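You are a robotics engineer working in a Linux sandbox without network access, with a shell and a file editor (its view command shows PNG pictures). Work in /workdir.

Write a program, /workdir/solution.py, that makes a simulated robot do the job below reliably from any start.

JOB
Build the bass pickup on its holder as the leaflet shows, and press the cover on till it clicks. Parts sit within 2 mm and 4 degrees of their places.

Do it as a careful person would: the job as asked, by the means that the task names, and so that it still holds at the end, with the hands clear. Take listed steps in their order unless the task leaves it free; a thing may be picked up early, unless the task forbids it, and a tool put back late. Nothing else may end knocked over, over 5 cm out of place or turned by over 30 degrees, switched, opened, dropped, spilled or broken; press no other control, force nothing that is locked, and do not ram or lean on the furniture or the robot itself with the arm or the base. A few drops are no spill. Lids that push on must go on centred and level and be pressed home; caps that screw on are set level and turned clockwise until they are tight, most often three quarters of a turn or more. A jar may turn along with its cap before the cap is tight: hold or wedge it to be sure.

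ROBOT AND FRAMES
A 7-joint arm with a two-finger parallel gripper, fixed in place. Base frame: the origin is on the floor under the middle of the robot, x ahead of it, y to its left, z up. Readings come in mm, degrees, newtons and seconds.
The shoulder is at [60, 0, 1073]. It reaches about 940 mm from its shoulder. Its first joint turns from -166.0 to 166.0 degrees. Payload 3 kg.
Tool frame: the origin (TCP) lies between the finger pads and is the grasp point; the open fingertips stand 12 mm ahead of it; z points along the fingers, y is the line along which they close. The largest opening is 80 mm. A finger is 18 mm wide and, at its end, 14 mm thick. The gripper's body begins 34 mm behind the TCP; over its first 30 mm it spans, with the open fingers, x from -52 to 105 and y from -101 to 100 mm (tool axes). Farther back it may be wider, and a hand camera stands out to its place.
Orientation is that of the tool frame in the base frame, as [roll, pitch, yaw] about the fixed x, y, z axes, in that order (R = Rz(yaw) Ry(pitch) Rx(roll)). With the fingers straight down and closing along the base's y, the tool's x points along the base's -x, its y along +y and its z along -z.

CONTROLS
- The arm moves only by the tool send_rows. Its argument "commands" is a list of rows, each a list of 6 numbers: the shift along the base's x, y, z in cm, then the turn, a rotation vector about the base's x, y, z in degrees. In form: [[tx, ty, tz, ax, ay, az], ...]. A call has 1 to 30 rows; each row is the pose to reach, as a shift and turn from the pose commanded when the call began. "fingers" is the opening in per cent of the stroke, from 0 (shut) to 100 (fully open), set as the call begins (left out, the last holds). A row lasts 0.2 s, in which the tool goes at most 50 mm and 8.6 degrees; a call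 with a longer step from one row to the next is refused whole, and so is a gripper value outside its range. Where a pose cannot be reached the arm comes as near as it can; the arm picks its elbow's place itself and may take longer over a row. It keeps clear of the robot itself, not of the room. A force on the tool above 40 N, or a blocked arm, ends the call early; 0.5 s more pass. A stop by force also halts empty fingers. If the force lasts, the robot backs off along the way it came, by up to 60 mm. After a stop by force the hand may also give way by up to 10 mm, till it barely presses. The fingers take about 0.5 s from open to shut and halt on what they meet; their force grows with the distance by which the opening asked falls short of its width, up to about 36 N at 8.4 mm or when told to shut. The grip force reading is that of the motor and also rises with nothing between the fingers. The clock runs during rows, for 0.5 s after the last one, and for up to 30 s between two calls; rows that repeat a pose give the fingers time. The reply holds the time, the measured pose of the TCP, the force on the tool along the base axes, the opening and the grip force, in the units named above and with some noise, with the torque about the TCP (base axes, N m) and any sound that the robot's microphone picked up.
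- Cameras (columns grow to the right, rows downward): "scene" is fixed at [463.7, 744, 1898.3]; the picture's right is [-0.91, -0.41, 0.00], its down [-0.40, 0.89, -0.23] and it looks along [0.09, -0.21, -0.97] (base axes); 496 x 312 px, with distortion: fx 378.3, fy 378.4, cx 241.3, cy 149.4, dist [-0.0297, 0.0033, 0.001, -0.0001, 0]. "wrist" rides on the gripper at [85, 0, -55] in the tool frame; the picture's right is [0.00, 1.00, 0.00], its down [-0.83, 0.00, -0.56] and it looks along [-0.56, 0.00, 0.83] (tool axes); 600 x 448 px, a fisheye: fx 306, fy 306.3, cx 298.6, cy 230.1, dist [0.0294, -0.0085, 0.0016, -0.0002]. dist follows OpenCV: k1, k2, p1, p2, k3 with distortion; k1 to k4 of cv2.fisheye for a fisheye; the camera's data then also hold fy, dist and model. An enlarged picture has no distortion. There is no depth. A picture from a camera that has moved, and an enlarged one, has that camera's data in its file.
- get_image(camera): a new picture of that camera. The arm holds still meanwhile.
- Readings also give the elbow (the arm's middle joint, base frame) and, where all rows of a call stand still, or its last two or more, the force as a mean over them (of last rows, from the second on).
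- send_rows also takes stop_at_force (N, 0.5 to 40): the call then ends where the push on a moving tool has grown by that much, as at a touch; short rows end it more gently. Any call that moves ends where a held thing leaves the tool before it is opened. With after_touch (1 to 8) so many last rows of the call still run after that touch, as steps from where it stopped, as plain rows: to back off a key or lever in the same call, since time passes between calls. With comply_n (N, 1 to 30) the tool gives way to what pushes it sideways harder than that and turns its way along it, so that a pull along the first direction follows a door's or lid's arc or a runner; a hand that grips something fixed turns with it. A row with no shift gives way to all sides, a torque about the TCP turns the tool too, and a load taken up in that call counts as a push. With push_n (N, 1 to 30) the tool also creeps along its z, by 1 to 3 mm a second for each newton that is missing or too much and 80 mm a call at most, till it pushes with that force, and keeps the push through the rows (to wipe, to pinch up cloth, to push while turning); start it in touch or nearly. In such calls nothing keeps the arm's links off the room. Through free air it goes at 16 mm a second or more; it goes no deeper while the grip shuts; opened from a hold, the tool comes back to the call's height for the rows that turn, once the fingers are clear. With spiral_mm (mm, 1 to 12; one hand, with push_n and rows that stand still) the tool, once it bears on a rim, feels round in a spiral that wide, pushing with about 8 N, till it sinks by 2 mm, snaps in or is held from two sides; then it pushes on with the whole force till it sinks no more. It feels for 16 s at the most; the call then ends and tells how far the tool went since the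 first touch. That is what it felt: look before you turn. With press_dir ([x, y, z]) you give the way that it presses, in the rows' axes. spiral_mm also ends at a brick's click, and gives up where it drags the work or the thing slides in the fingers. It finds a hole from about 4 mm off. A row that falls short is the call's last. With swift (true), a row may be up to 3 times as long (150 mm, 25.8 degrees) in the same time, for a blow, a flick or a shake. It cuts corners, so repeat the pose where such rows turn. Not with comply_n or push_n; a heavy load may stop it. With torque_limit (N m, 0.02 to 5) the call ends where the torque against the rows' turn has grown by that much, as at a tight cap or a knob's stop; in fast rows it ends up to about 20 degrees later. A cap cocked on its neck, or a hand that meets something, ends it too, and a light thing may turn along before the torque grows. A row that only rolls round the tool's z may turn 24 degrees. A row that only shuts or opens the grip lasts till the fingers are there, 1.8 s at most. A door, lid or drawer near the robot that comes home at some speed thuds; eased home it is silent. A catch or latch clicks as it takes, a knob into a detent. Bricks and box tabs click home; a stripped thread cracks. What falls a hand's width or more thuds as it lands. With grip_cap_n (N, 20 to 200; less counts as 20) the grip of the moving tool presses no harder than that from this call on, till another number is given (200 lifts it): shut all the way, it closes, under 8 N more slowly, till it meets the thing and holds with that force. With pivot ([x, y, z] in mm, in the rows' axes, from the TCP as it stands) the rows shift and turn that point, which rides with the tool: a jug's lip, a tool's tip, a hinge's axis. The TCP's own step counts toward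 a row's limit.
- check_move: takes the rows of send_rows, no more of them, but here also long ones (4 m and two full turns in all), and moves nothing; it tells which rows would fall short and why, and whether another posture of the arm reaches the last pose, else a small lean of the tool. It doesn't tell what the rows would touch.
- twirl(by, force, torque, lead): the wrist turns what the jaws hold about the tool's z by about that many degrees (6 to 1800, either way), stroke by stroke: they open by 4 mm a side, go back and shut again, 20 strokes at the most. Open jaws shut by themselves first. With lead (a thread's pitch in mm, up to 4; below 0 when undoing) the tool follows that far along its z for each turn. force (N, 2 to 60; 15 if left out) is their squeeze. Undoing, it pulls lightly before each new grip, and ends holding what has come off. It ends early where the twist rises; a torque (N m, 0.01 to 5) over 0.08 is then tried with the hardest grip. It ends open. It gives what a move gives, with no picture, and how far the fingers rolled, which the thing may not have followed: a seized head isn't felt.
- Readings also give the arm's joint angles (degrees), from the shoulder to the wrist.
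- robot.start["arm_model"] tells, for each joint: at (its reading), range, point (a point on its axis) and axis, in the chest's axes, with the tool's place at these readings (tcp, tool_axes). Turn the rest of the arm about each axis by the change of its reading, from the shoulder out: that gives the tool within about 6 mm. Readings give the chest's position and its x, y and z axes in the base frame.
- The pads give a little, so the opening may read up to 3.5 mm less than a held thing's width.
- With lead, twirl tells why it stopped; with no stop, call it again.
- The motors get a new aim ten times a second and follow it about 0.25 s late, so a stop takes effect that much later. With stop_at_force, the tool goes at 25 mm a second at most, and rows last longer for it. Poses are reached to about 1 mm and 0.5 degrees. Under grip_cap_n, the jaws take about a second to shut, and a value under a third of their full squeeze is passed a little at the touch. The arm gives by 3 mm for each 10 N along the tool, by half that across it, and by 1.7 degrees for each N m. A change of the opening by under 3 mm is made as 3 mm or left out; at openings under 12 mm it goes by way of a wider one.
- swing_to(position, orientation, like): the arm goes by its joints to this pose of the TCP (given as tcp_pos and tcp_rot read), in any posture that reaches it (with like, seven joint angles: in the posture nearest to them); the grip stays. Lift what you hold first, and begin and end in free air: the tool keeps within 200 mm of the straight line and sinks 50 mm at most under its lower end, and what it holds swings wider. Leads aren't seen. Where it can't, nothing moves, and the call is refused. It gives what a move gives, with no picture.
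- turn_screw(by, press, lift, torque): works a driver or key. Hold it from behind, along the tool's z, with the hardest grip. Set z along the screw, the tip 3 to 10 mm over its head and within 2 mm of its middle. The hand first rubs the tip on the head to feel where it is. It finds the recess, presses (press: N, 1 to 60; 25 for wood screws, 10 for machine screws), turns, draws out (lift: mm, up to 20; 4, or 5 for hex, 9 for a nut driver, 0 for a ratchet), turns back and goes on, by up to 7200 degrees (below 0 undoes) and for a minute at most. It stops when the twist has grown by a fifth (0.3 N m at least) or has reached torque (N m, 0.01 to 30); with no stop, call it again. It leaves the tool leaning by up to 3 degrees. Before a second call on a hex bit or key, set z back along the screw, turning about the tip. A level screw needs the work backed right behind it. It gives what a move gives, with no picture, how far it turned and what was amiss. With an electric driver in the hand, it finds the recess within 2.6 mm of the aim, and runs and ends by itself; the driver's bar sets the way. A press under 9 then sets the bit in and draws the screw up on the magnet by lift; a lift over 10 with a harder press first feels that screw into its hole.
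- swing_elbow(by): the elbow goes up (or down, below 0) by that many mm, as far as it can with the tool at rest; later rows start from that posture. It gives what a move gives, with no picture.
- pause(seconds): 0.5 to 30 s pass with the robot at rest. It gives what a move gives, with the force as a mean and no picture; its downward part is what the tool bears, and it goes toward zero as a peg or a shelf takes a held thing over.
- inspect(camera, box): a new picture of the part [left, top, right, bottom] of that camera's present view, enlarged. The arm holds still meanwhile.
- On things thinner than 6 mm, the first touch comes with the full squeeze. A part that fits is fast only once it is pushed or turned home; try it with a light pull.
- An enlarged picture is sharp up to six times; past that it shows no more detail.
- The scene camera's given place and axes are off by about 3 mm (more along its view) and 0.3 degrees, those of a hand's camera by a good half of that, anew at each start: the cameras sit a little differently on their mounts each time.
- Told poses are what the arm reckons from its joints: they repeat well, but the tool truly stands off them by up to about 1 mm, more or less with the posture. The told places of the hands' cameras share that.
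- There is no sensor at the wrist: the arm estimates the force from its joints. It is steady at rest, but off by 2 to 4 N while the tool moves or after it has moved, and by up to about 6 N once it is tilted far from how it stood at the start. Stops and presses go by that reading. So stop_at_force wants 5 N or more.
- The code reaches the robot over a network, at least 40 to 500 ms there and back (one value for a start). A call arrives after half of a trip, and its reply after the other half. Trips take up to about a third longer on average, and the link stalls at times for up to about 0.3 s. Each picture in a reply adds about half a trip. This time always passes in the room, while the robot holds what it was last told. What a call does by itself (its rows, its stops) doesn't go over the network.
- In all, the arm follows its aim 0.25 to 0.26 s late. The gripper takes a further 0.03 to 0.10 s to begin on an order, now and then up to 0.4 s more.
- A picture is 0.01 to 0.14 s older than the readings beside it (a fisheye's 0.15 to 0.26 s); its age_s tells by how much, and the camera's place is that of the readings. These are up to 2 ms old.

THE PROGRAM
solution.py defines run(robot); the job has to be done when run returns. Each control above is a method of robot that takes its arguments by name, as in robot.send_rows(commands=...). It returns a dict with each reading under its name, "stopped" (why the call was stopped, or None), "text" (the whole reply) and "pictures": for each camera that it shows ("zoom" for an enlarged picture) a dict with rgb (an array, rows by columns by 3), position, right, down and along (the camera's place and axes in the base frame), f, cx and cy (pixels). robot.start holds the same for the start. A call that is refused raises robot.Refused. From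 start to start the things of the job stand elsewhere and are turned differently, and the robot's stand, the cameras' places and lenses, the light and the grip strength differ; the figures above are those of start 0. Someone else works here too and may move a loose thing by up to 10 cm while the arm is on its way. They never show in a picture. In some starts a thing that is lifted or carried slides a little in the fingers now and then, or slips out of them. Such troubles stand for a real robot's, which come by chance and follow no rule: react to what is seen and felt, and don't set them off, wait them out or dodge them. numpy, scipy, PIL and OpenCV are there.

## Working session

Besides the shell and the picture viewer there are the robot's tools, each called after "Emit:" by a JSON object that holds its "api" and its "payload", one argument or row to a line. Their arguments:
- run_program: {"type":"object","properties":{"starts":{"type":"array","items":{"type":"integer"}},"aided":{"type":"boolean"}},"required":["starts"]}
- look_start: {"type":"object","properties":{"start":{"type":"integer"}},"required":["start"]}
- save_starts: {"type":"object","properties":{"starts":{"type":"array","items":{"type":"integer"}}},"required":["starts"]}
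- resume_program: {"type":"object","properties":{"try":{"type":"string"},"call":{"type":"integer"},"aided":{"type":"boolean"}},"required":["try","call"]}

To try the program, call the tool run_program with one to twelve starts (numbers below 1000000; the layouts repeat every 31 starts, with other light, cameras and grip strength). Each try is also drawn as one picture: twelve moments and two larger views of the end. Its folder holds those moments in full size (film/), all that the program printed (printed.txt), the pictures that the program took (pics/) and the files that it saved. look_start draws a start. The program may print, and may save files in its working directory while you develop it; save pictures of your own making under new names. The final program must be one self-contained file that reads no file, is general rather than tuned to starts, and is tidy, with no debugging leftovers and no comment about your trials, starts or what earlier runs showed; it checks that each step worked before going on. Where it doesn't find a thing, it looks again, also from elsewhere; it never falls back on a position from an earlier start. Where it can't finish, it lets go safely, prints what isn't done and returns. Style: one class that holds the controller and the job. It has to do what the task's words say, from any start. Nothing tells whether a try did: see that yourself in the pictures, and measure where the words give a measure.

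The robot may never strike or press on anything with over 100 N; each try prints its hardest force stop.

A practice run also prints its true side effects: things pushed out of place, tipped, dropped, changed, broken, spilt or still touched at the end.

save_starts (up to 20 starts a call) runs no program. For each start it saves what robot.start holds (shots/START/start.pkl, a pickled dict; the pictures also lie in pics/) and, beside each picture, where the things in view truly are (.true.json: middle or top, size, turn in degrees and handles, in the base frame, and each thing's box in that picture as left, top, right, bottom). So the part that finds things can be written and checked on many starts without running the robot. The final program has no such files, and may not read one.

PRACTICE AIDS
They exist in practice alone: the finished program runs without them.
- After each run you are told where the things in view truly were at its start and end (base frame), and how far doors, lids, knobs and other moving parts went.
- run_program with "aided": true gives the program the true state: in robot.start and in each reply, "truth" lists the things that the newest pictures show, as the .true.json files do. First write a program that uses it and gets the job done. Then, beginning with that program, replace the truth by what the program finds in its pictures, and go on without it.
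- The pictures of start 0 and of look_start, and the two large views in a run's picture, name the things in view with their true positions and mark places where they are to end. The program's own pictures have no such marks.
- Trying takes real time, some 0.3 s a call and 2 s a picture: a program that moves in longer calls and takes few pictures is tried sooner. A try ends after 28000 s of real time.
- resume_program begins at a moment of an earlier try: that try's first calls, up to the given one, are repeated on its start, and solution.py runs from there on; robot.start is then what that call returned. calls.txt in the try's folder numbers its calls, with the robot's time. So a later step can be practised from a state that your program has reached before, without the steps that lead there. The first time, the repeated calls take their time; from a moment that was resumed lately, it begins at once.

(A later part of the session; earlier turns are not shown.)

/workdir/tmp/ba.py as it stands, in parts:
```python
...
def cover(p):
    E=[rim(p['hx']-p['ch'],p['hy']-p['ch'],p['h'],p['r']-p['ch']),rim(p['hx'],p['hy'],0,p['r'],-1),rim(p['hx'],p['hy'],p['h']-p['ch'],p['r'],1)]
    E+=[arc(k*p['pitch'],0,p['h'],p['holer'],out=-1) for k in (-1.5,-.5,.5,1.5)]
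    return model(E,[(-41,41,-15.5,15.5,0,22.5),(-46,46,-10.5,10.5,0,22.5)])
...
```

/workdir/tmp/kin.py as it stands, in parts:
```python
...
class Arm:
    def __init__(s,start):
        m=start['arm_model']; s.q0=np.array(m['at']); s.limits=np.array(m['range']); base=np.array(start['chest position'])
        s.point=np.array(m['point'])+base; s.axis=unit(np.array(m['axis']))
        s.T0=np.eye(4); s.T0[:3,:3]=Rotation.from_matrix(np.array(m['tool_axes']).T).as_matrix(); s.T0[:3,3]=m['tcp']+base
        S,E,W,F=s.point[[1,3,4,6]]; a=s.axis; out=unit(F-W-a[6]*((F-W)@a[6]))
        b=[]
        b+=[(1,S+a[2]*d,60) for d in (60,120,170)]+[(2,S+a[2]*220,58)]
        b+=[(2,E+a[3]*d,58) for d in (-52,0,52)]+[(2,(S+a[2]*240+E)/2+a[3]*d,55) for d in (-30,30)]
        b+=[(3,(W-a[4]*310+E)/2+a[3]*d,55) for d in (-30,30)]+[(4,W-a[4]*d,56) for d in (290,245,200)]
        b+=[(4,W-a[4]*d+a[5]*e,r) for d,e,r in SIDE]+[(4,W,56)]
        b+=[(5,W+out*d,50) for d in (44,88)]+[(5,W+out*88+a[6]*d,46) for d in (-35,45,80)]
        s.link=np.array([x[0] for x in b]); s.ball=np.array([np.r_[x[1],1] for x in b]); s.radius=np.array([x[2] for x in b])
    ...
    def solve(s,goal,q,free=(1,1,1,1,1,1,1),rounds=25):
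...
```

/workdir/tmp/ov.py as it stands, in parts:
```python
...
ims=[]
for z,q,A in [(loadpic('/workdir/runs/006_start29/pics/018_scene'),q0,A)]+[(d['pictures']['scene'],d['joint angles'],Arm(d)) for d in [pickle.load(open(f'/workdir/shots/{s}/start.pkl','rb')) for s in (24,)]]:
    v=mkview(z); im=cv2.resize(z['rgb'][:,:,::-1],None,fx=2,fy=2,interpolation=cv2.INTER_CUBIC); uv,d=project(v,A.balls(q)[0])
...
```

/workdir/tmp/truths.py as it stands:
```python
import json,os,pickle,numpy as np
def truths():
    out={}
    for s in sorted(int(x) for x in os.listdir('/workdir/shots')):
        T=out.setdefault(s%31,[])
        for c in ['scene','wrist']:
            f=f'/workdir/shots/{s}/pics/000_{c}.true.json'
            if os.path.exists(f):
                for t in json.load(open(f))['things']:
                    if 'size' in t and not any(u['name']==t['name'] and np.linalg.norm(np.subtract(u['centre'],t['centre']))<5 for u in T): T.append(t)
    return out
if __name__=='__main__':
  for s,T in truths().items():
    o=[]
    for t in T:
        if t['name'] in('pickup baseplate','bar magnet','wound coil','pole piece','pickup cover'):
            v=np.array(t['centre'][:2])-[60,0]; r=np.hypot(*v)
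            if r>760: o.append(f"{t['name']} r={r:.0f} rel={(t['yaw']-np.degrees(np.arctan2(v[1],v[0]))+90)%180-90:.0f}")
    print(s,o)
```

View /workdir/tmp/a.png

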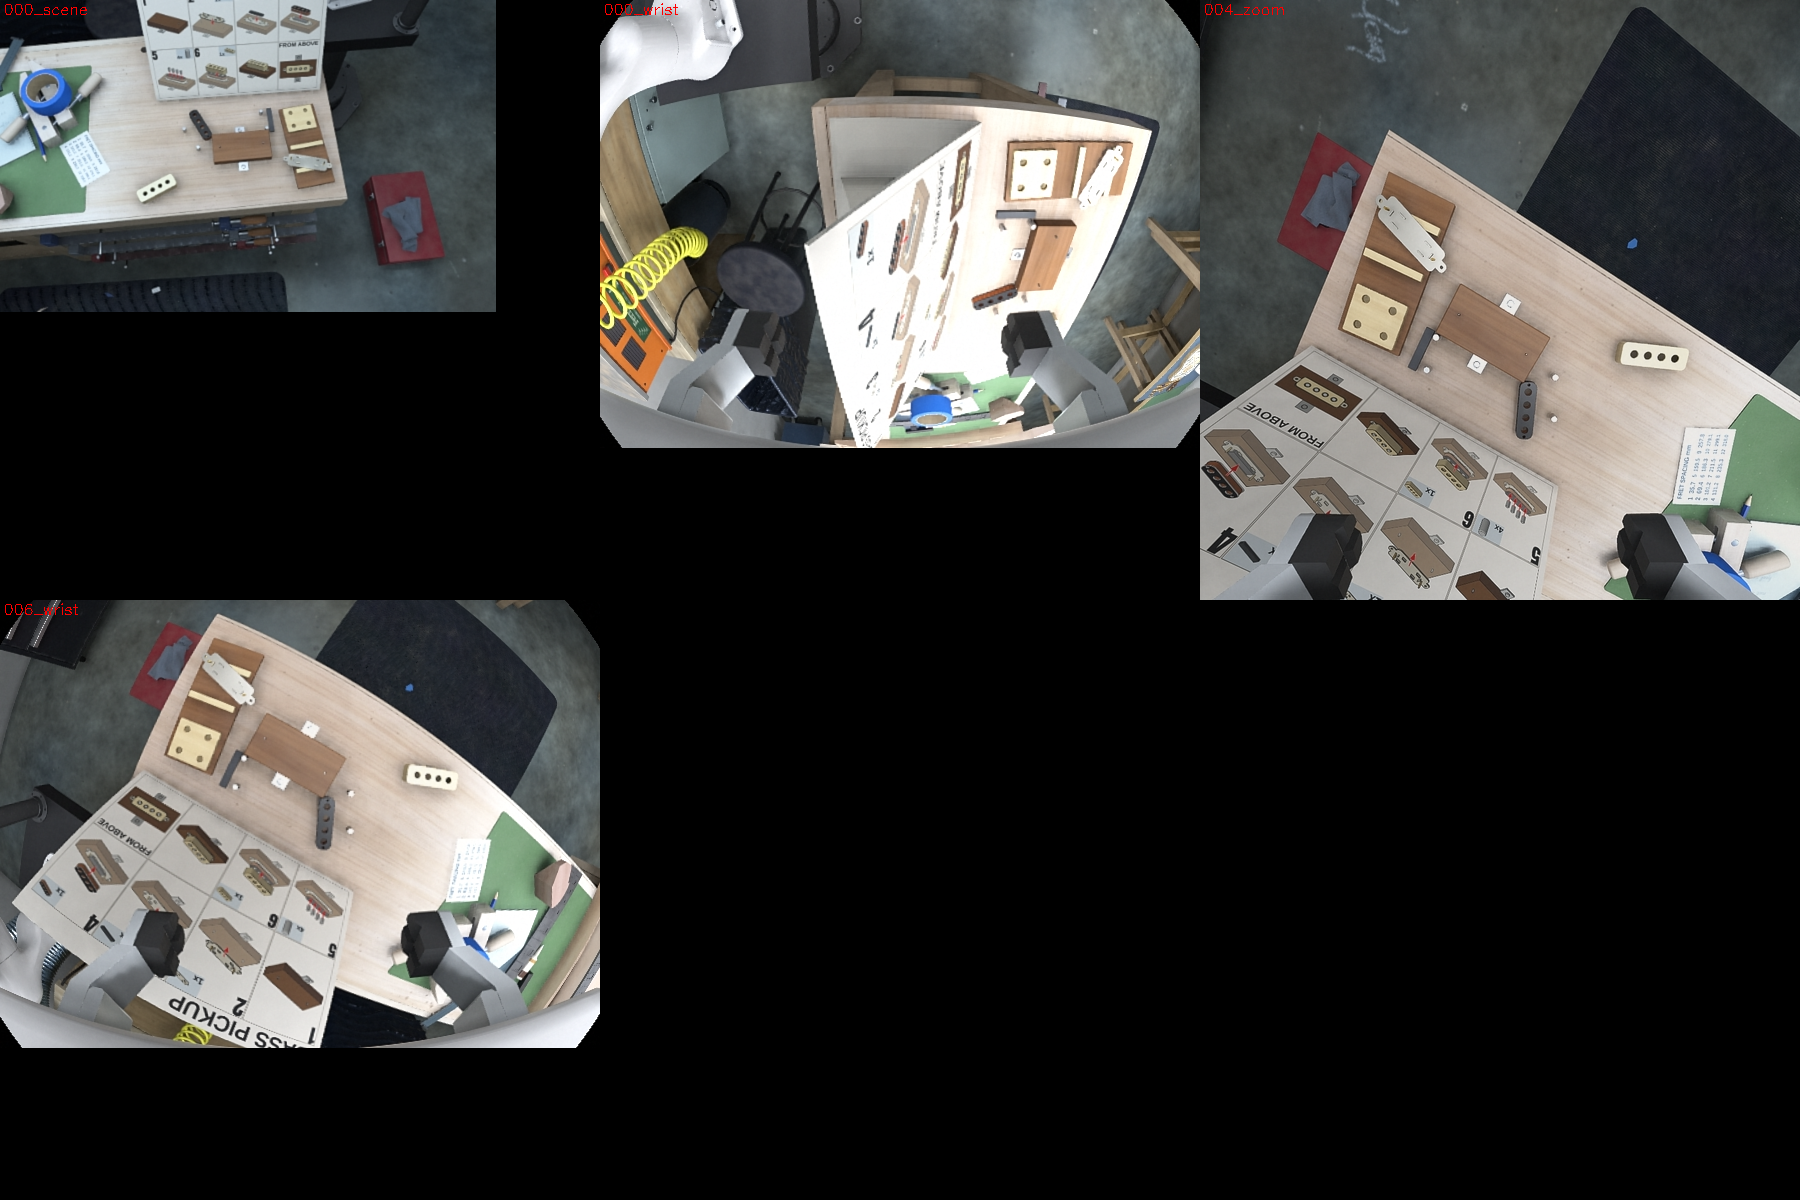

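```bash
mkdir -p /workdir/src; cd /workdir/src; cat > a_geometry.py <<'E'
"""Builds a bass pickup on its holder: baseplate, magnet, coil, four pole pieces, cover.

Units are mm, degrees and newtons. A pose is a 4 x 4 matrix in the robot's base frame.
"""
from itertools import product
from types import SimpleNamespace as Record

import cv2
import numpy as np
from numpy.linalg import inv, norm
from scipy.spatial.transform import Rotation

BENCH = 900.0
AHEAD, LEFT, UP = np.eye(3)
SIDES = (1, -1)


# ---------------------------------------------------------------- geometry

def unit(v):
    return v / np.maximum(norm(v, axis=-1, keepdims=True), 1e-12)


def pose(place=(0, 0, 0), turn=(0, 0, 0)):
    """The pose with this place and this rotation vector."""
    T = np.eye(4)
    T[:3, :3] = Rotation.from_rotvec(turn, degrees=True).as_matrix()
    T[:3, 3] = place
    return T


def apply(T, points):
    return points @ T[:3, :3].T + T[:3, 3]


def nudged(T, step):
    """T shifted by step[:3] and turned about its own origin by step[3:], in base axes."""
    moved = pose(turn=step[3:]) @ T
    moved[:3, 3] = T[:3, 3] + step[:3]
    return moved


def step_between(A, B):
    """The step with which nudged(A, step) is B."""
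    turn = Rotation.from_matrix(B[:3, :3] @ A[:3, :3].T).as_rotvec(degrees=True)
    return np.r_[B[:3, 3] - A[:3, 3], turn]


def raised(T, height):
    return pose(UP * height) @ T


def tilt(T):
    return np.degrees(np.arccos(np.clip(T[2, 2], -1, 1)))


def heading(v):
    return np.degrees(np.arctan2(v[1], v[0]))


def levelled(T):
    return pose(T[:3, 3], UP * heading(T[:3, 0]))


E
cat > b_shapes.py <<'E'
# ---------------------------------------------------------------- shapes
# An edge is a row of sample points: place, direction, and the normals of its two faces.
# A shape has its origin in the middle of its underside and its length along x.

def line(a, b, normal, other_normal, step=2.0):
    a, b = np.array(a, float), np.array(b, float)
    count = max(2, round(norm(b - a) / step))
    places = a + (np.arange(count)[:, None] + 0.5) / count * (b - a)
    return np.c_[places, np.tile(np.r_[unit(b - a), normal, other_normal], (count, 1))]


def arc(centre, radius, up=1, out=1, span=(0, 360), step=1.5):
    first, last = np.radians(span)
    count = max(2, round((last - first) * radius / step))
    angles = first + (last - first) * (np.arange(count) + 0.5) / count
    spokes = np.c_[np.cos(angles), np.sin(angles), 0 * angles]
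    return np.c_[centre + radius * spokes, np.cross(UP, spokes),
                 np.tile(UP * up, (count, 1)), spokes * out]


def rim(centre, hx, hy, radius=0.4, up=1, step=2.0):
    """The edge round a level rectangle with rounded corners."""
    x, y, edges = hx - radius, hy - radius, []
    for s in SIDES:
        if x > 1:
            edges.append(line((-x, s * hy, 0), (x, s * hy, 0), UP * up, LEFT * s, step))
        if y > 1:
            edges.append(line((s * hx, -y, 0), (s * hx, y, 0), UP * up, AHEAD * s, step))
    if radius > 2:
        for k, corner in enumerate([(x, y, 0), (-x, y, 0), (-x, -y, 0), (x, -y, 0)]):
            edges.append(arc(corner, radius, up, span=(90 * k, 90 * k + 90), step=step))
    return np.vstack(edges) + np.r_[centre, np.zeros(9)]


def block(x, y, hx, hy, bottom, top):
    return x, y, (bottom + top) / 2, hx, hy, (top - bottom) / 2


def shape(name, edges, blocks, rods=(), **more):
    """Edges show in pictures, blocks fill the solid, rods (x, y, bottom, top, radius) are round."""
    edges, blocks = np.vstack(edges), np.array(blocks, float).reshape(-1, 6)
    return Record(name=name, edges=edges, middles=blocks[:, :3], halves=blocks[:, 3:], rods=rods,
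                  size=abs(edges[:, :3]).max(0), **more)


def plate_shape():
    edges, blocks = [], [block(0, 0, 44.5, 16.5, 0, 2), block(0, 0, 56.5, 5, 0, 2)]
    for z, up in ((2, 1), (0, -1)):
        body, ears = rim((0, 0, z), 46.4, 16.5, 6.5, up), rim((0, 0, z), 58, 6.5, 5.4, up)
        edges += [body[abs(body[:, 1]) > 7.3], ears[abs(ears[:, 0]) > 47.4]]
    for s in SIDES:
        edges += [arc((s * 52, 0, 2), 2.15, out=-1, step=0.8), arc((s * 39, 0, 16.2), 0.67, step=0.8)]
        blocks.append(block(s * 39, 0, 1.2, 1.2, 2, 15.5))
        for x, y, hx, hy in ((33.35, 0, 0.75, 4), (21.8, 7.7, 5, 0.75), (21.8, -7.7, 5, 0.75)):
            edges.append(rim((s * x, y, 6.1), hx, hy, step=1.2))
            blocks.append(block(s * x, y, hx, hy, 2, 5.8))
    return shape("baseplate", edges, blocks, [(s * 39, 0, 2, 13, 1.5) for s in SIDES])


def magnet_shape():
    edges = [rim((0, 0, 6), 32, 6.25, step=1.5), rim((0, 0, 0), 32, 6.25, up=-1, step=1.5)]
    return shape("magnet", edges, [block(0, 0, 32, 6.25, 0, 6)])


def coil_shape():
    edges = [rim((0, 0, z), 43, 12.5, 9.4, up) for z, up in ((13.8, 1), (12.6, -1), (0, -1))]
    edges += [arc((x, 0, 13.8), 5, out=-1) for x in POLE_PLACES]
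    edges += [arc((s * 39, 0, 13.8), 1.92, out=-1, step=1) for s in SIDES]
    blocks = [block(0, 0, hx, hy, 0, 13.8) for hx, hy in ((34, 12.5), (40, 9.5), (43, 4))]
    return shape("coil", edges, blocks)


def pole_shape():
    edges = [arc((0, 0, 19.05), 4.05, step=0.8), arc((0, 0, 0.5), 4.76, up=-1, step=0.8)]
    blocks = [block(0, 0, hx, hy, 0, 19.05) for hx, hy in ((4.2, 2.2), (2.2, 4.2))]
    return shape("pole piece", edges, blocks, [(0, 0, 1, 18, 4.76)])


def cover_shape():
    edges = [rim((0, 0, 23.4), 45.4, 14.8, 5.95), rim((0, 0, 22.8), 46, 15.4, 6.55),
             rim((0, 0, 0), 46, 15.4, 6.55, up=-1)]
    edges += [arc((x, 0, 23.4), 5.2, out=-1) for x in POLE_PLACES]
    return shape("cover", edges, [block(0, 0, 41, 15.4, 0, 22.8), block(0, 0, 46, 10.5, 0, 22.8)])


def holder_shape():
    edges = [rim((0, 0, 21.3), 70, 36, 1.5, step=3), rim((0, 0, 0), 70, 36, 1.5, up=-1, step=3)]
    blocks = [block(0, 0, 70, 36, 0, 21.3)]
    for s in SIDES:
        tab = rim((0, s * 47, 3), 11.2, 11.2)
        edges += [tab[abs(tab[:, 1]) > 37], arc((s * 52, 0, 29.7), 0.58, step=0.4)]
        blocks += [block(0, s * 47, 11.2, 11.2, 0, 3), block(0, s * 47, 3, 3, 3, 6),
                   block(s * 52, 0, 1.2, 1.2, 21, 29)]
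    return shape("holder", edges, blocks, [(s * 52, 0, 22.5, 26, 1.6) for s in SIDES])


def board_shape():
    slabs = [(0, 45, 105, 0, 9), (67, 36, 32, 9, 17), (-5.5, 40, 5, 9, 17), (-65.5, 40, 5, 9, 17)]
    edges = [rim((0, y, top), hx, hy, step=3) for y, hx, hy, _, top in slabs]
    return shape("parts board", edges, [block(0, *slab) for slab in slabs])


def leaflet_shape():
    """The leaning sheet in its own plane: y runs up its face from the bottom edge."""
    edges = [rim((0, 149.5, 0), 210, 152, step=8)]
    edges += [line((-200, y, 0), (200, y, 0), UP, UP, 8) for y in (3, 137, 270)]
    edges += [line((x, 3, 0), (x, 270, 0), UP, UP, 8) for x in (-100, 0, 100)]
    return shape("leaflet", edges, [block(0, 149.5, 211, 153, -8, 0), block(0, 90, 200, 90, -190, 0)])


POLE_PLACES = (-28.5, -9.5, 9.5, 28.5)
PLATE, MAGNET, COIL, POLE, COVER = plate_shape(), magnet_shape(), coil_shape(), pole_shape(), cover_shape()
HOLDER, BOARD, LEAFLET = holder_shape(), board_shape(), leaflet_shape()
LEAN = pose((0, 0, 1.5), (62, 0, 0))


E
cat > c_vision.py <<'E'
# ---------------------------------------------------------------- vision

def make_view(rgb, T, f, centre, covers=()):
    """A pinhole picture; covers are things that hid parts of it."""
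    opponent = np.float32([[0.33, 1.1, 0.55], [0.34, -1.1, 0.55], [0.33, 0, -1.1]])
    image = cv2.GaussianBlur(np.float32(rgb) @ opponent, (0, 0), 0.7)
    return Record(rgb=rgb, image=image, T=T, f=f, centre=np.array(centre), covers=list(covers))


def project(view, points):
    local = (points - view.T[:3, 3]) @ view.T[:3, :3]
    return local[..., :2] / np.maximum(local[..., 2:], 1) * view.f + view.centre


def sample(image, pixels):
    return cv2.remap(image, np.float32(pixels), None, cv2.INTER_LINEAR, borderMode=cv2.BORDER_REPLICATE)


def inside(view, pixels, margin):
    return ((pixels > margin) & (pixels < np.array(view.rgb.shape[1::-1]) - 1 - margin)).all(-1)


def hidden(points, eye, form, shrink):
    """Which points the shape's blocks hide from the eye, all in the shape's frame."""
    rays = (eye - points + 1e-9)[:, None]
    middle = (form.middles - points[:, None]) / rays
    half = np.maximum(form.halves - shrink, 0) / abs(rays)
    enter, leave = (middle - half).max(2), (middle + half).min(2)
    return ((enter < leave) & (leave > 0) & (enter < 1)).any(1)


def unhidden(view, points, covers=()):
    seen = inside(view, project(view, points), 4)
    for thing in [*view.covers, *covers]:
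        back = inv(thing.T)
        seen[seen] = ~hidden(apply(back, points[seen]), apply(back, view.T[:3, 3]), thing.shape, -0.5)
    return seen


def outline(form, T, view, covers=()):
    """Places and directions of the edge points that this view shows of the shape at T."""
    eye, edges = apply(inv(T), view.T[:3, 3]), [form.edges]
    for x, y, bottom, top, radius in form.rods:
        front = unit((eye - (x, y, 0)) * (1, 1, 0))
        for side in np.outer(SIDES, np.cross(UP, front) * radius):
            edges.append(line(side + (x, y, bottom), side + (x, y, top), front, front, 1.2))
    places, along, normal, other = np.hsplit(np.vstack(edges), 4)
    rays = unit(eye - places)
    shown = np.maximum((normal * rays).sum(1), (other * rays).sum(1)) > 0.08
    shown &= (abs((along * rays).sum(1)) < 0.97) & ~hidden(places + rays * 0.3, eye, form, 0.35)
    places, along = apply(T, places[shown]), along[shown] @ T[:3, :3].T
    seen = unhidden(view, places, covers)
    return places[seen], along[seen]


def edges_near(view, places, along, reach):
    """For each edge point: the direction across it, offsets of picture edges, their strength, px/mm."""
    pixels = project(view, places)
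    tangent = unit(project(view, places + along * 0.1) - pixels)
    across = unit(np.cross(along, places - view.T[:3, 3]))
    normal = tangent[:, ::-1] * (1, -1)
    scale = ((project(view, places + across * 0.1) - pixels) * normal).sum(1) * 10
    normal, scale = normal * np.sign(scale)[:, None], abs(scale)
    span = max(reach * np.median(scale), 2)
    step = max(0.5, span / 12)
    steps = np.arange(-np.ceil(span / step) - 2, np.ceil(span / step) + 3) * step
    taps = np.arange(-2, 3) * np.clip(np.median(scale) * 0.3, 0.7, 2)
    probes = pixels[:, None] + normal[:, None] * steps[:, None]
    profile = np.mean([sample(view.image, probes + tangent[:, None] * tap) for tap in taps], 0)
    slope = norm(profile[:, 2:] - profile[:, :-2], axis=2) / (2 * step)
    before, peak, after = slope[:, :-2], slope[:, 1:-1], slope[:, 2:]
    shift = np.clip(0.5 * (before - after) / np.minimum(before - 2 * peak + after, -1e-6), -0.5, 0.5)
    strength = np.where((peak >= before) & (peak > after), peak ** 2 / (peak ** 2 + 9), 0)
    return across, (steps[2:-2] + step * shift) / scale[:, None], strength, scale


def fit(form, T, views, reaches, spread, covers=(), expected=None):
    """Fits the shape's edges to the views. Returns the pose and the share of edges that agree.

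    reaches: how far from the edges each round searches; spread: how far the pose may
    lie from the expected one, as shifts and turns along the base's axes.
    """
    expected = T if expected is None else expected
    stiffness = np.diag(1 / np.square(np.array(spread, float)))
    for reach in reaches:
        found = []
        for view in views:
            places, along = outline(form, T, view, covers)
            if len(places) > 5:
                across, offsets, strength, scale = edges_near(view, places, along, reach)
                levers = np.c_[across, np.radians(np.cross(places - T[:3, 3], across))]
                found.append((levers, offsets, strength, scale))
        if not found:
            return T, 0.0
        step, pull = np.zeros(6), stiffness @ step_between(T, expected)
        for softness in (0.6, 0.45, 0.3, 0.25):
            matrix, vector, agreement = stiffness, pull, []
            for levers, offsets, strength, scale in found:
                width = np.maximum(reach * softness, 0.6 / scale)
                weights = strength / (1 + ((offsets - (levers @ step)[:, None]) / width[:, None]) ** 2) ** 2
                best = np.arange(len(weights)), weights.argmax(1)
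                agreement.append(weights[best])
                weighted = levers.T * (0.1 * weights[best] / width ** 2)
                matrix, vector = matrix + weighted @ levers, vector + weighted @ offsets[best]
            step = np.linalg.solve(matrix, vector)
        T = nudged(T, step)
    return T, float(np.concatenate(agreement).mean())


def bird_view(views, frame, half_x, half_y, grain):
    """Joins views from one place, the widest first, into one that looks straight down on frame."""
    xs, ys = np.arange(-half_x, half_x, grain), np.arange(half_y, -half_y, -grain)
    ground = apply(frame, np.dstack([*np.meshgrid(xs, ys), np.zeros((len(ys), len(xs)))]))
    picture = None
    for view in views:
        pixels = project(view, ground)
        tile = sample(np.float32(view.rgb), pixels)
        border = np.minimum(pixels, np.array(view.rgb.shape[1::-1]) - 1 - pixels).min(2)
        if picture is None:
            picture = tile
        elif (border > 0).any():
            gain = np.median(((picture + 1) / (tile + 1))[border > 0][::9], 0)
            blend = np.float32(np.clip(border / 12, 0, 1))[..., None]
            picture += blend * (tile * gain - picture)
    eye = apply(inv(frame), views[0].T[:3, 3])
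    centre = (eye[0] + half_x) / grain, (half_y - eye[1]) / grain
    return make_view(picture, frame @ pose(eye, (180, 0, 0)), eye[2] / grain, centre, views[0].covers)


def edge_field(view, blur):
    """Edge density, whatever the contrast, as cosine and sine of twice the edges' angle."""
    dx, dy = (cv2.Sobel(view.image, -1, *order, scale=1 / 8) for order in ((1, 0), (0, 1)))
    xx, yy, xy = (dx * dx).sum(2), (dy * dy).sum(2), (dx * dy).sum(2)
    level = cv2.GaussianBlur(xx + yy, (0, 0), 2) + 6
    field = np.dstack([yy - xx, -2 * xy]) / level[..., None]
    return cv2.GaussianBlur(field, (0, 0), blur) * blur / 2


def propose(form, stance, view, grain, turns, count):
    """Where in a bird view the shape, posed as stance over the bench, matches best."""
    height = view.T[2, 3] - BENCH
    stride = grain * view.f / height
    field = edge_field(view, 0.8 * stride)
    rows, columns = (np.array(field.shape[:2]) / stride).astype(int)
    places, along = apply(stance, form.edges[:, :3]), form.edges[:, 3:6] @ stance[:3, :3].T
    usable = (abs(along[:, 2]) < 0.3) & (form.edges[:, 6:9] @ stance[2, :3] > 0.3)
    thin = max(1, usable.sum() // 80)
    places, along = places[usable][::thin], along[usable][::thin]
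    pad = int(norm(places[:, :2], axis=1).max() / grain) + 2
    grid = np.dstack(np.meshgrid(np.arange(-pad, columns + pad), np.arange(-pad, rows + pad))) * stride
    levels, bins = np.round(places[:, 2] / 2) * 2, np.radians(np.arange(16) * 22.5)
    layers = {}
    for z in set(levels):
        pixels = view.centre + (grid - view.centre) * height / (height - z)
        layer = cv2.remap(field, np.float32(pixels), None, cv2.INTER_LINEAR)
        layers[z] = [np.clip(layer @ np.float32([np.cos(a), np.sin(a)]), -0.2, 0.6) for a in bins]
    best, best_turn = np.full((rows, columns), -1e3, np.float32), np.zeros((rows, columns))
    for turn in turns:
        to_picture = view.T[:3, :2].T @ pose(turn=UP * turn)[:3, :3]
        shifts = np.round(places[:, :2] @ to_picture[:, :2].T / grain).astype(int) + pad
        kinds = np.round(heading(to_picture @ along.T) / 11.25).astype(int) % 16
        score = np.zeros_like(best)
        for (u, v), kind, z in zip(shifts, kinds, levels):
            score += layers[z][kind][v:v + rows, u:u + columns]
        best_turn[score > best] = turn
        best = np.maximum(best, score)
    found = []
    for _ in range(count):
        v, u = np.unravel_index(best.argmax(), best.shape)
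        place = apply(view.T, np.r_[(np.array([u, v]) * stride - view.centre) / view.f, 1] * height)
        found.append((pose(place, UP * best_turn[v, u]) @ stance, best[v, u] / len(places)))
        cv2.circle(best, (int(u), int(v)), max(4, pad // 4), -1e3, -1)
    return found


E
cat > /workdir/tmp/data.py <<'E'
import sys,pickle,glob,json,time,os
sys.path.insert(0,'/workdir/tmp')
for f in sorted(glob.glob('/workdir/src/[a-d]_*.py')): exec(compile(open(f).read(),f,'exec'))
from truths import truths
NAMES={'pickup baseplate':'baseplate','bar magnet':'magnet','wound coil':'coil','pole piece':'pole piece','pickup cover':'cover','leaflet':'leaflet','pickup parts board':'parts board'}
def toview(z):
    T=np.eye(4); T[:3,:3]=Rotation.from_matrix(np.array([z['right'],z['down'],z['along']]).T).as_matrix(); T[:3,3]=z['position']
    return make_view(z['rgb'],T,z['f'],(z['cx'],z['cy']))
_T=truths()
def load(s):
    L=pickle.load(open(glob.glob(f'/workdir/runs/01[123]_start{s}/log.pkl')[0],'rb')); T=list(_T[s])
    for l in L:
        for t in l[2]['truth'] or []:
            if 'size' in t and not any(u['name']==t['name'] and norm(np.subtract(u['centre'],t['centre']))<5 for u in T): T.append(t)
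    return L,[dict(t,name=NAMES[t['name']]) for t in T if t['name'] in NAMES]
def draw(v,items,sc=1,im=None,col=(255,0,255),covers=()):
    if im is None: im=cv2.resize(np.clip(v.rgb,0,255).astype('u1')[:,:,::-1],None,fx=sc,fy=sc,interpolation=cv2.INTER_CUBIC if sc>1 else cv2.INTER_AREA)
    for m,T in items:
        P,D=outline(m,T,v,covers); uv=(project(v,P)+.5)*sc-.5
        for u in uv: cv2.circle(im,(int(u[0]*16),int(u[1]*16)),11,col,-1,cv2.LINE_AA,4)
    return im
def montage(ims,nc,out='/workdir/tmp/a.png'):
    H=max(i.shape[0] for i in ims);W=max(i.shape[1] for i in ims)
    ims=[cv2.copyMakeBorder(i,0,H-i.shape[0],0,W-i.shape[1],0) for i in ims]
    while len(ims)%nc: ims.append(ims[0]*0)
    cv2.imwrite(out,np.vstack([np.hstack(ims[i:i+nc]) for i in range(0,len(ims),nc)]))
E
cat > /workdir/tmp/t_fix.py <<'E'
from data import *
out={}
for s in range(31):
    L,T=load(s); v=toview(L[0][1]); t=time.time()
    b=bird_view([v],pose((*v.T[:2,3],BENCH)),560,560,1.4); o=f'{s} '; out[s]={}
    for form,stance,grain,turns in ((HOLDER,pose(),2.5,range(0,180,3)),(BOARD,pose(),2.5,range(0,360,3)),(LEAFLET,LEAN,4,np.arange(0,360,2))):
        c=propose(form,stance,b,grain,turns,4)
        r=[fit(form,P,[v],(6,4,3,2),(8,8,.5,.1,.1,3)) for P,_ in c]; k=int(np.argmax([x[1] for x in r])); P=r[k][0]; out[s][form.name]=P
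        tr=[x for x in T if x['name']==form.name]
        o+=f"| {form.name[:4]} k{k} {c[0][1]:.2f}/{c[1][1]:.2f} fit {r[k][1]:.2f}/{sorted(x[1] for x in r)[-2]:.2f} "
        if tr: o+=str((inv(pose([*tr[0]['centre'][:2],900],UP*tr[0]['yaw']))@P)[:2,3].round().astype(int))+f" {(heading(P[:3,0])-tr[0]['yaw']+180)%360-180:.0f} "
    print(o,round(time.time()-t,1),flush=True)
pickle.dump(out,open('/workdir/tmp/fix.pkl','wb'))
E
cd /workdir/tmp; python t_fix.py
```

```text
0 | hold k0 0.46/0.29 fit 0.56/0.30 | part k0 0.49/0.34 fit 0.65/0.44 [ 1 -1] 0 | leaf k0 0.44/0.42 fit 0.22/0.22 [ -82 -406] 0  3.2
1 | hold k0 0.44/0.26 fit 0.55/0.37 | part k0 0.41/0.29 fit 0.64/0.38 [0 0] -0 | leaf k1 0.37/0.35 fit 0.21/0.18 [  5 -91] 180  3.0
2 | hold k0 0.44/0.34 fit 0.50/0.31 | part k0 0.51/0.31 fit 0.56/0.41 [3 5] -0 | leaf k3 0.35/0.34 fit 0.20/0.19 [-100 -397] -2  3.1
3 | hold k0 0.46/0.25 fit 0.67/0.34 | part k0 0.50/0.33 fit 0.66/0.41 [1 3] 0 | leaf k3 0.39/0.38 fit 0.46/0.27 [ 223 -191] 90  3.1
4 | hold k0 0.44/0.30 fit 0.44/0.29 | part k0 0.52/0.35 fit 0.69/0.50 [-3 -2] -0 | leaf k3 0.43/0.43 fit 0.19/0.17 [-288 -407] 0  3.2
5 | hold k0 0.46/0.26 fit 0.49/0.29 | part k0 0.52/0.32 fit 0.67/0.39 [ 1 -1] -0 | leaf k3 0.38/0.38 fit 0.24/0.20 [-118 -413] 0  3.3
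6 | hold k0 0.46/0.27 fit 0.62/0.28 | part k0 0.43/0.30 fit 0.50/0.34 [1 2] 0 | leaf k1 0.37/0.37 fit 0.22/0.21 [-15 -89] 180  3.3
7 | hold k0 0.46/0.26 fit 0.80/0.33 | part k0 0.54/0.32 fit 0.69/0.39 [-1  2] 0 | leaf k0 0.36/0.36 fit 0.29/0.26 [-11 -94] 180  3.4
8 | hold k0 0.45/0.26 fit 0.55/0.34 | part k0 0.50/0.32 fit 0.60/0.40 [-2 -3] 0 | leaf k0 0.37/0.36 fit 0.28/0.20 [ -5 -98] 180  3.4
9 | hold k0 0.45/0.26 fit 0.61/0.31 | part k0 0.50/0.31 fit 0.76/0.39 [-2  0] -0 | leaf k1 0.36/0.34 fit 0.20/0.20 [ -94 -400] 0  3.3
10 | hold k0 0.46/0.27 fit 0.58/0.29 | part k0 0.51/0.31 fit 0.74/0.45 [ 3 -1] -0 | leaf k1 0.41/0.39 fit 0.81/0.69 [79 40] 180  3.2
11 | hold k0 0.44/0.26 fit 0.50/0.27 | part k0 0.45/0.30 fit 0.67/0.47 [0 3] -0 | leaf k2 0.55/0.53 fit 0.98/0.95 [-340 -405] 0  3.2
12 | hold k0 0.46/0.32 fit 0.57/0.27 | part k0 0.47/0.29 fit 0.61/0.34 [0 0] 0 | leaf k0 0.42/0.41 fit 0.31/0.30 [ -3 -96] 180  3.2
13 | hold k0 0.44/0.35 fit 0.57/0.38 | part k0 0.47/0.29 fit 0.66/0.38 | leaf k1 0.38/0.38 fit 0.21/0.20  3.2
14 | hold k0 0.46/0.26 fit 0.62/0.30 | part k0 0.44/0.29 fit 0.64/0.31 [2 2] 0 | leaf k0 0.40/0.38 fit 0.32/0.31 [ -3 -94] -180  3.2
15 | hold k0 0.46/0.29 fit 0.58/0.31 | part k0 0.45/0.31 fit 0.64/0.27 [-2 -1] 0 | leaf k3 0.47/0.46 fit 0.57/0.52 [-180 -406] -1  3.2
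16 | hold k0 0.47/0.27 fit 0.71/0.34 | part k0 0.46/0.28 fit 0.63/0.42 [-1  0] 0 | leaf k1 0.38/0.37 fit 0.23/0.23 [-55 -92] -179  3.1
17 | hold k0 0.46/0.25 fit 0.62/0.30 | part k0 0.48/0.30 fit 0.77/0.47 [-2  0] 0 | leaf k2 0.37/0.35 fit 0.31/0.21 [ 83 -96] -180  3.3
18 | hold k0 0.46/0.26 fit 0.73/0.31 | part k0 0.49/0.31 fit 0.71/0.39 [-4  0] 1 | leaf k0 0.42/0.38 fit 0.24/0.24 [-11 -99] 179  3.2
19 | hold k2 0.45/0.27 fit 0.51/0.46 | part k0 0.45/0.33 fit 0.67/0.42 [-1  0] 0 | leaf k3 0.44/0.41 fit 0.31/0.28 [ 83 -92] 179  3.4
20 | hold k0 0.45/0.27 fit 0.50/0.31 | part k0 0.53/0.34 fit 0.70/0.42 [-1  1] 0 | leaf k0 0.48/0.46 fit 0.75/0.73 [  9 163] -180  3.5
21 | hold k0 0.47/0.28 fit 0.55/0.34 | part k0 0.48/0.28 fit 0.61/0.39 [ 2 -1] -0 | leaf k2 0.43/0.41 fit 0.29/0.28 [ 71 -99] 180  3.4
22 | hold k0 0.48/0.26 fit 0.74/0.32 | part k0 0.47/0.31 fit 0.58/0.33 [-2  2] 1 | leaf k2 0.39/0.38 fit 0.22/0.22 [-207 -403] 0  3.4
23 | hold k0 0.46/0.28 fit 0.64/0.30 | part k0 0.50/0.34 fit 0.81/0.51 [2 2] 0 | leaf k0 0.39/0.38 fit 0.32/0.21 [-23 -93] 180  3.3
24 | hold k0 0.47/0.27 fit 0.56/0.42 | part k0 0.50/0.35 fit 0.71/0.42 [-3  0] 0 | leaf k0 0.36/0.35 fit 0.26/0.15 [ 11 -96] 180  3.5
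25 | hold k0 0.46/0.27 fit 0.56/0.26 | part k0 0.40/0.33 fit 0.56/0.43 [ 3 -4] -0 | leaf k2 0.45/0.44 fit 0.95/0.84 [-172 -421] 1  3.4
26 | hold k0 0.42/0.27 fit 0.64/0.32 | part k0 0.53/0.33 fit 0.79/0.46 [ 1 -1] 0 | leaf k1 0.37/0.35 fit 0.36/0.34 [ -81 -405] -0  3.3
27 | hold k0 0.45/0.26 fit 0.58/0.16 | part k0 0.51/0.34 fit 0.70/0.37 [-2  1] 0 | leaf k0 0.41/0.40 fit 0.30/0.28 [-17 -96] -180  3.3
28 | hold k0 0.45/0.26 fit 0.61/0.30 | part k0 0.55/0.34 fit 0.73/0.45 [2 0] 0 | leaf k0 0.40/0.38 fit 0.30/0.29 [-129 -405] 0  3.3
29 | hold k0 0.44/0.27 fit 0.69/0.29 | part k0 0.35/0.23 fit 0.75/0.23 [-3  1] 0 | leaf k2 0.43/0.40 fit 0.33/0.27 [-449  101] -180  3.2
30 | hold k0 0.47/0.28 fit 0.65/0.30 | part k0 0.49/0.31 fit 0.66/0.34 [1 2] -0 | leaf k3 0.41/0.40 fit 0.25/0.23 [ 10 -87] 179  3.3
```

```bash
cd /workdir/tmp; cat > t2.py <<'E'
from data import *
F=pickle.load(open('fix.pkl','rb')); ims=[]
for s in range(31):
    L,T=load(s); tr=[x for x in T if x['name']=='leaflet']
    if not tr: continue
    P=pose([*tr[0]['centre'][:2],900],UP*tr[0]['yaw'])@pose((0,-96.5,0)); H=inv(P)@F[s]['holder']; B=inv(P)@F[s]['parts board']
    print(s,H[:2,3].round(),round((heading(H[:3,0])+90)%180-90),B[:2,3].round(),round(heading(B[:3,0])),'r',norm(F[s]['holder'][:2,3]-[60,0]).round(),end=' | ' if s%2==0 else '\n')
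    if s in (3,10,20):
        v=toview(L[0][1]); ims.append(draw(v,[(LEAFLET,P@LEAN)]))
montage(ims,3)
E
python t2.py
```

```text
0 [ -10. -159.] 0 [ 141. -158.] 0 r 720.0 | 1 [  20. -150.] -3 [ 176. -154.] -8 r 633.0
2 [ -21. -153.] -2 [ 119. -166.] -11 r 645.0 | 3 [  -9. -156.] 0 [ 130. -160.] 6 r 613.0
4 [ -13. -159.] 0 [ 130. -125.] -3 r 651.0 | 5 [ -13. -167.] 0 [ 142. -166.] -5 r 641.0
6 [ -11. -157.] 0 [ 140. -179.] 7 r 707.0 | 7 [ -11. -156.] 0 [ 146. -147.] -6 r 614.0
8 [  -9. -159.] 0 [ 141. -158.] 0 r 697.0 | 9 [ -11. -159.] 0 [ 155. -177.] 2 r 616.0
10 [  -8. -157.] 0 [ 143. -158.] 0 r 530.0 | 11 [ -10. -156.] 0 [ 155. -142.] -2 r 684.0
12 [ -10. -159.] 0 [ 163. -175.] 0 r 693.0 | 14 [  -7. -157.] 0 [ 157. -183.] -3 r 705.0 | 15 [ -11. -159.] 0 [ 149. -148.] 4 r 633.0
16 [   1. -148.] 0 [ 158. -154.] 2 r 641.0 | 17 [ 107. -145.] 4 [ 257. -133.] 4 r 604.0
18 [ -13. -160.] 0 [ 143. -177.] 4 r 567.0 | 19 [-437. -153.] 28 [ 109. -135.] -2 r 986.0
20 [ -11. -158.] 0 [ 139. -156.] 0 r 685.0 | 21 [ -10. -159.] 0 [ 128. -176.] -6 r 616.0
22 [ -11. -156.] 0 [ 152. -147.] 1 r 548.0 | 23 [  -5. -158.] 0 [ 168. -140.] 1 r 596.0
24 [ -12. -158.] 0 [ 132. -146.] -7 r 548.0 | 25 [  -6. -167.] 1 [ 145. -164.] 1 r 736.0
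26 [  -4. -159.] 0 [ 145. -153.] -2 r 649.0 | 27 [ -12. -159.] 0 [ 146. -176.] 8 r 688.0
28 [  -9. -159.] 0 [ 142. -158.] 0 r 735.0 | 29 [ -12. -157.] 0 [ 144. -174.] 1 r 649.0
30 [ -12. -158.] -1 [ 144. -165.] -3 r 732.0 | 
```

View /workdir/tmp/a.png

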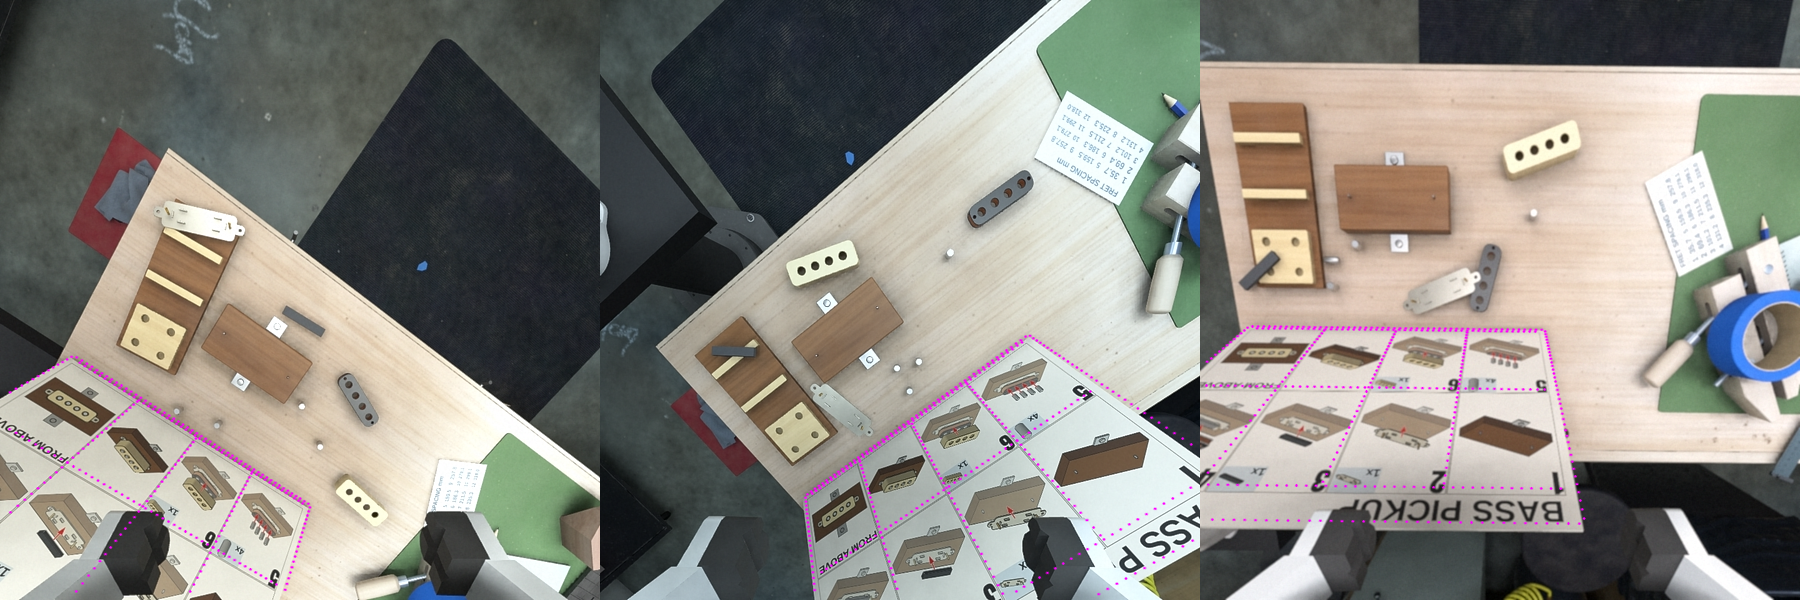

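```bash
cd /workdir/tmp; cat > t3.py <<'E'
from data import *
from leaf import loadpic
D=[]
for s in range(31):
    L,T=load(s); tr=[x for x in T if x['name']=='leaflet']
    if not tr: continue
    P=pose([*tr[0]['centre'][:2],900],UP*tr[0]['yaw'])@pose((0,-96.5,0))
    st=pickle.load(open(f'/workdir/shots/{s}/start.pkl','rb'))
    D.append((s,P,[toview(L[0][1]),toview(L[2][1]),toview(st['pictures']['scene'])]))
def rect(v,T):
    X,Y=np.meshgrid(np.arange(-230,230,1.),np.arange(330,-20,-1.)); uv=project(v,apply(T,np.dstack([X,Y,0*X])))
    im=sample(np.float32(v.rgb),uv).mean(2); m=inside(v,uv,2); im=np.log(im+10); im=im-cv2.GaussianBlur(im,(0,0),12)
    return im*m,m
res=[]
for lean in (58,60,62,64,66,68,70,72):
  for y0 in (-4,-2,0,2,4):
    A=[rect(v,P@pose((0,y0,0),(lean,0,0))) for s,P,V in D[::2] for v in V]
    m=sum(a[0] for a in A)/np.maximum(sum(a[1] for a in A),1); res.append((m[40:320,30:430].std(),lean,y0,m))
res.sort(key=lambda x:-x[0]); print([(round(r[0],3),r[1],r[2]) for r in res[:8]])
im=cv2.cvtColor(cv2.resize(np.clip(res[0][3]*200+170,0,255).astype('u1'),None,fx=2,fy=2,interpolation=cv2.INTER_CUBIC),cv2.COLOR_GRAY2BGR)
for x in range(-220,230,20): cv2.line(im,((x+230)*2,0),((x+230)*2,8),(0,0,255)); cv2.putText(im,str(x),((x+230)*2-10,20),0,.35,(0,0,255))
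for y in range(0,330,20): cv2.line(im,(0,(330-y)*2),(8,(330-y)*2),(0,0,255)); cv2.putText(im,str(y),(9,(330-y)*2+4),0,.35,(0,0,255))
cv2.imwrite('a.png',im)
E
python t3.py
```

```text
[(np.float64(0.147), 60, -2), (np.float64(0.147), 60, -4), (np.float64(0.146), 60, 0), (np.float64(0.145), 62, 2), (np.float64(0.145), 62, 4), (np.float64(0.144), 62, 0), (np.float64(0.143), 60, 2), (np.float64(0.143), 62, -2)]
```

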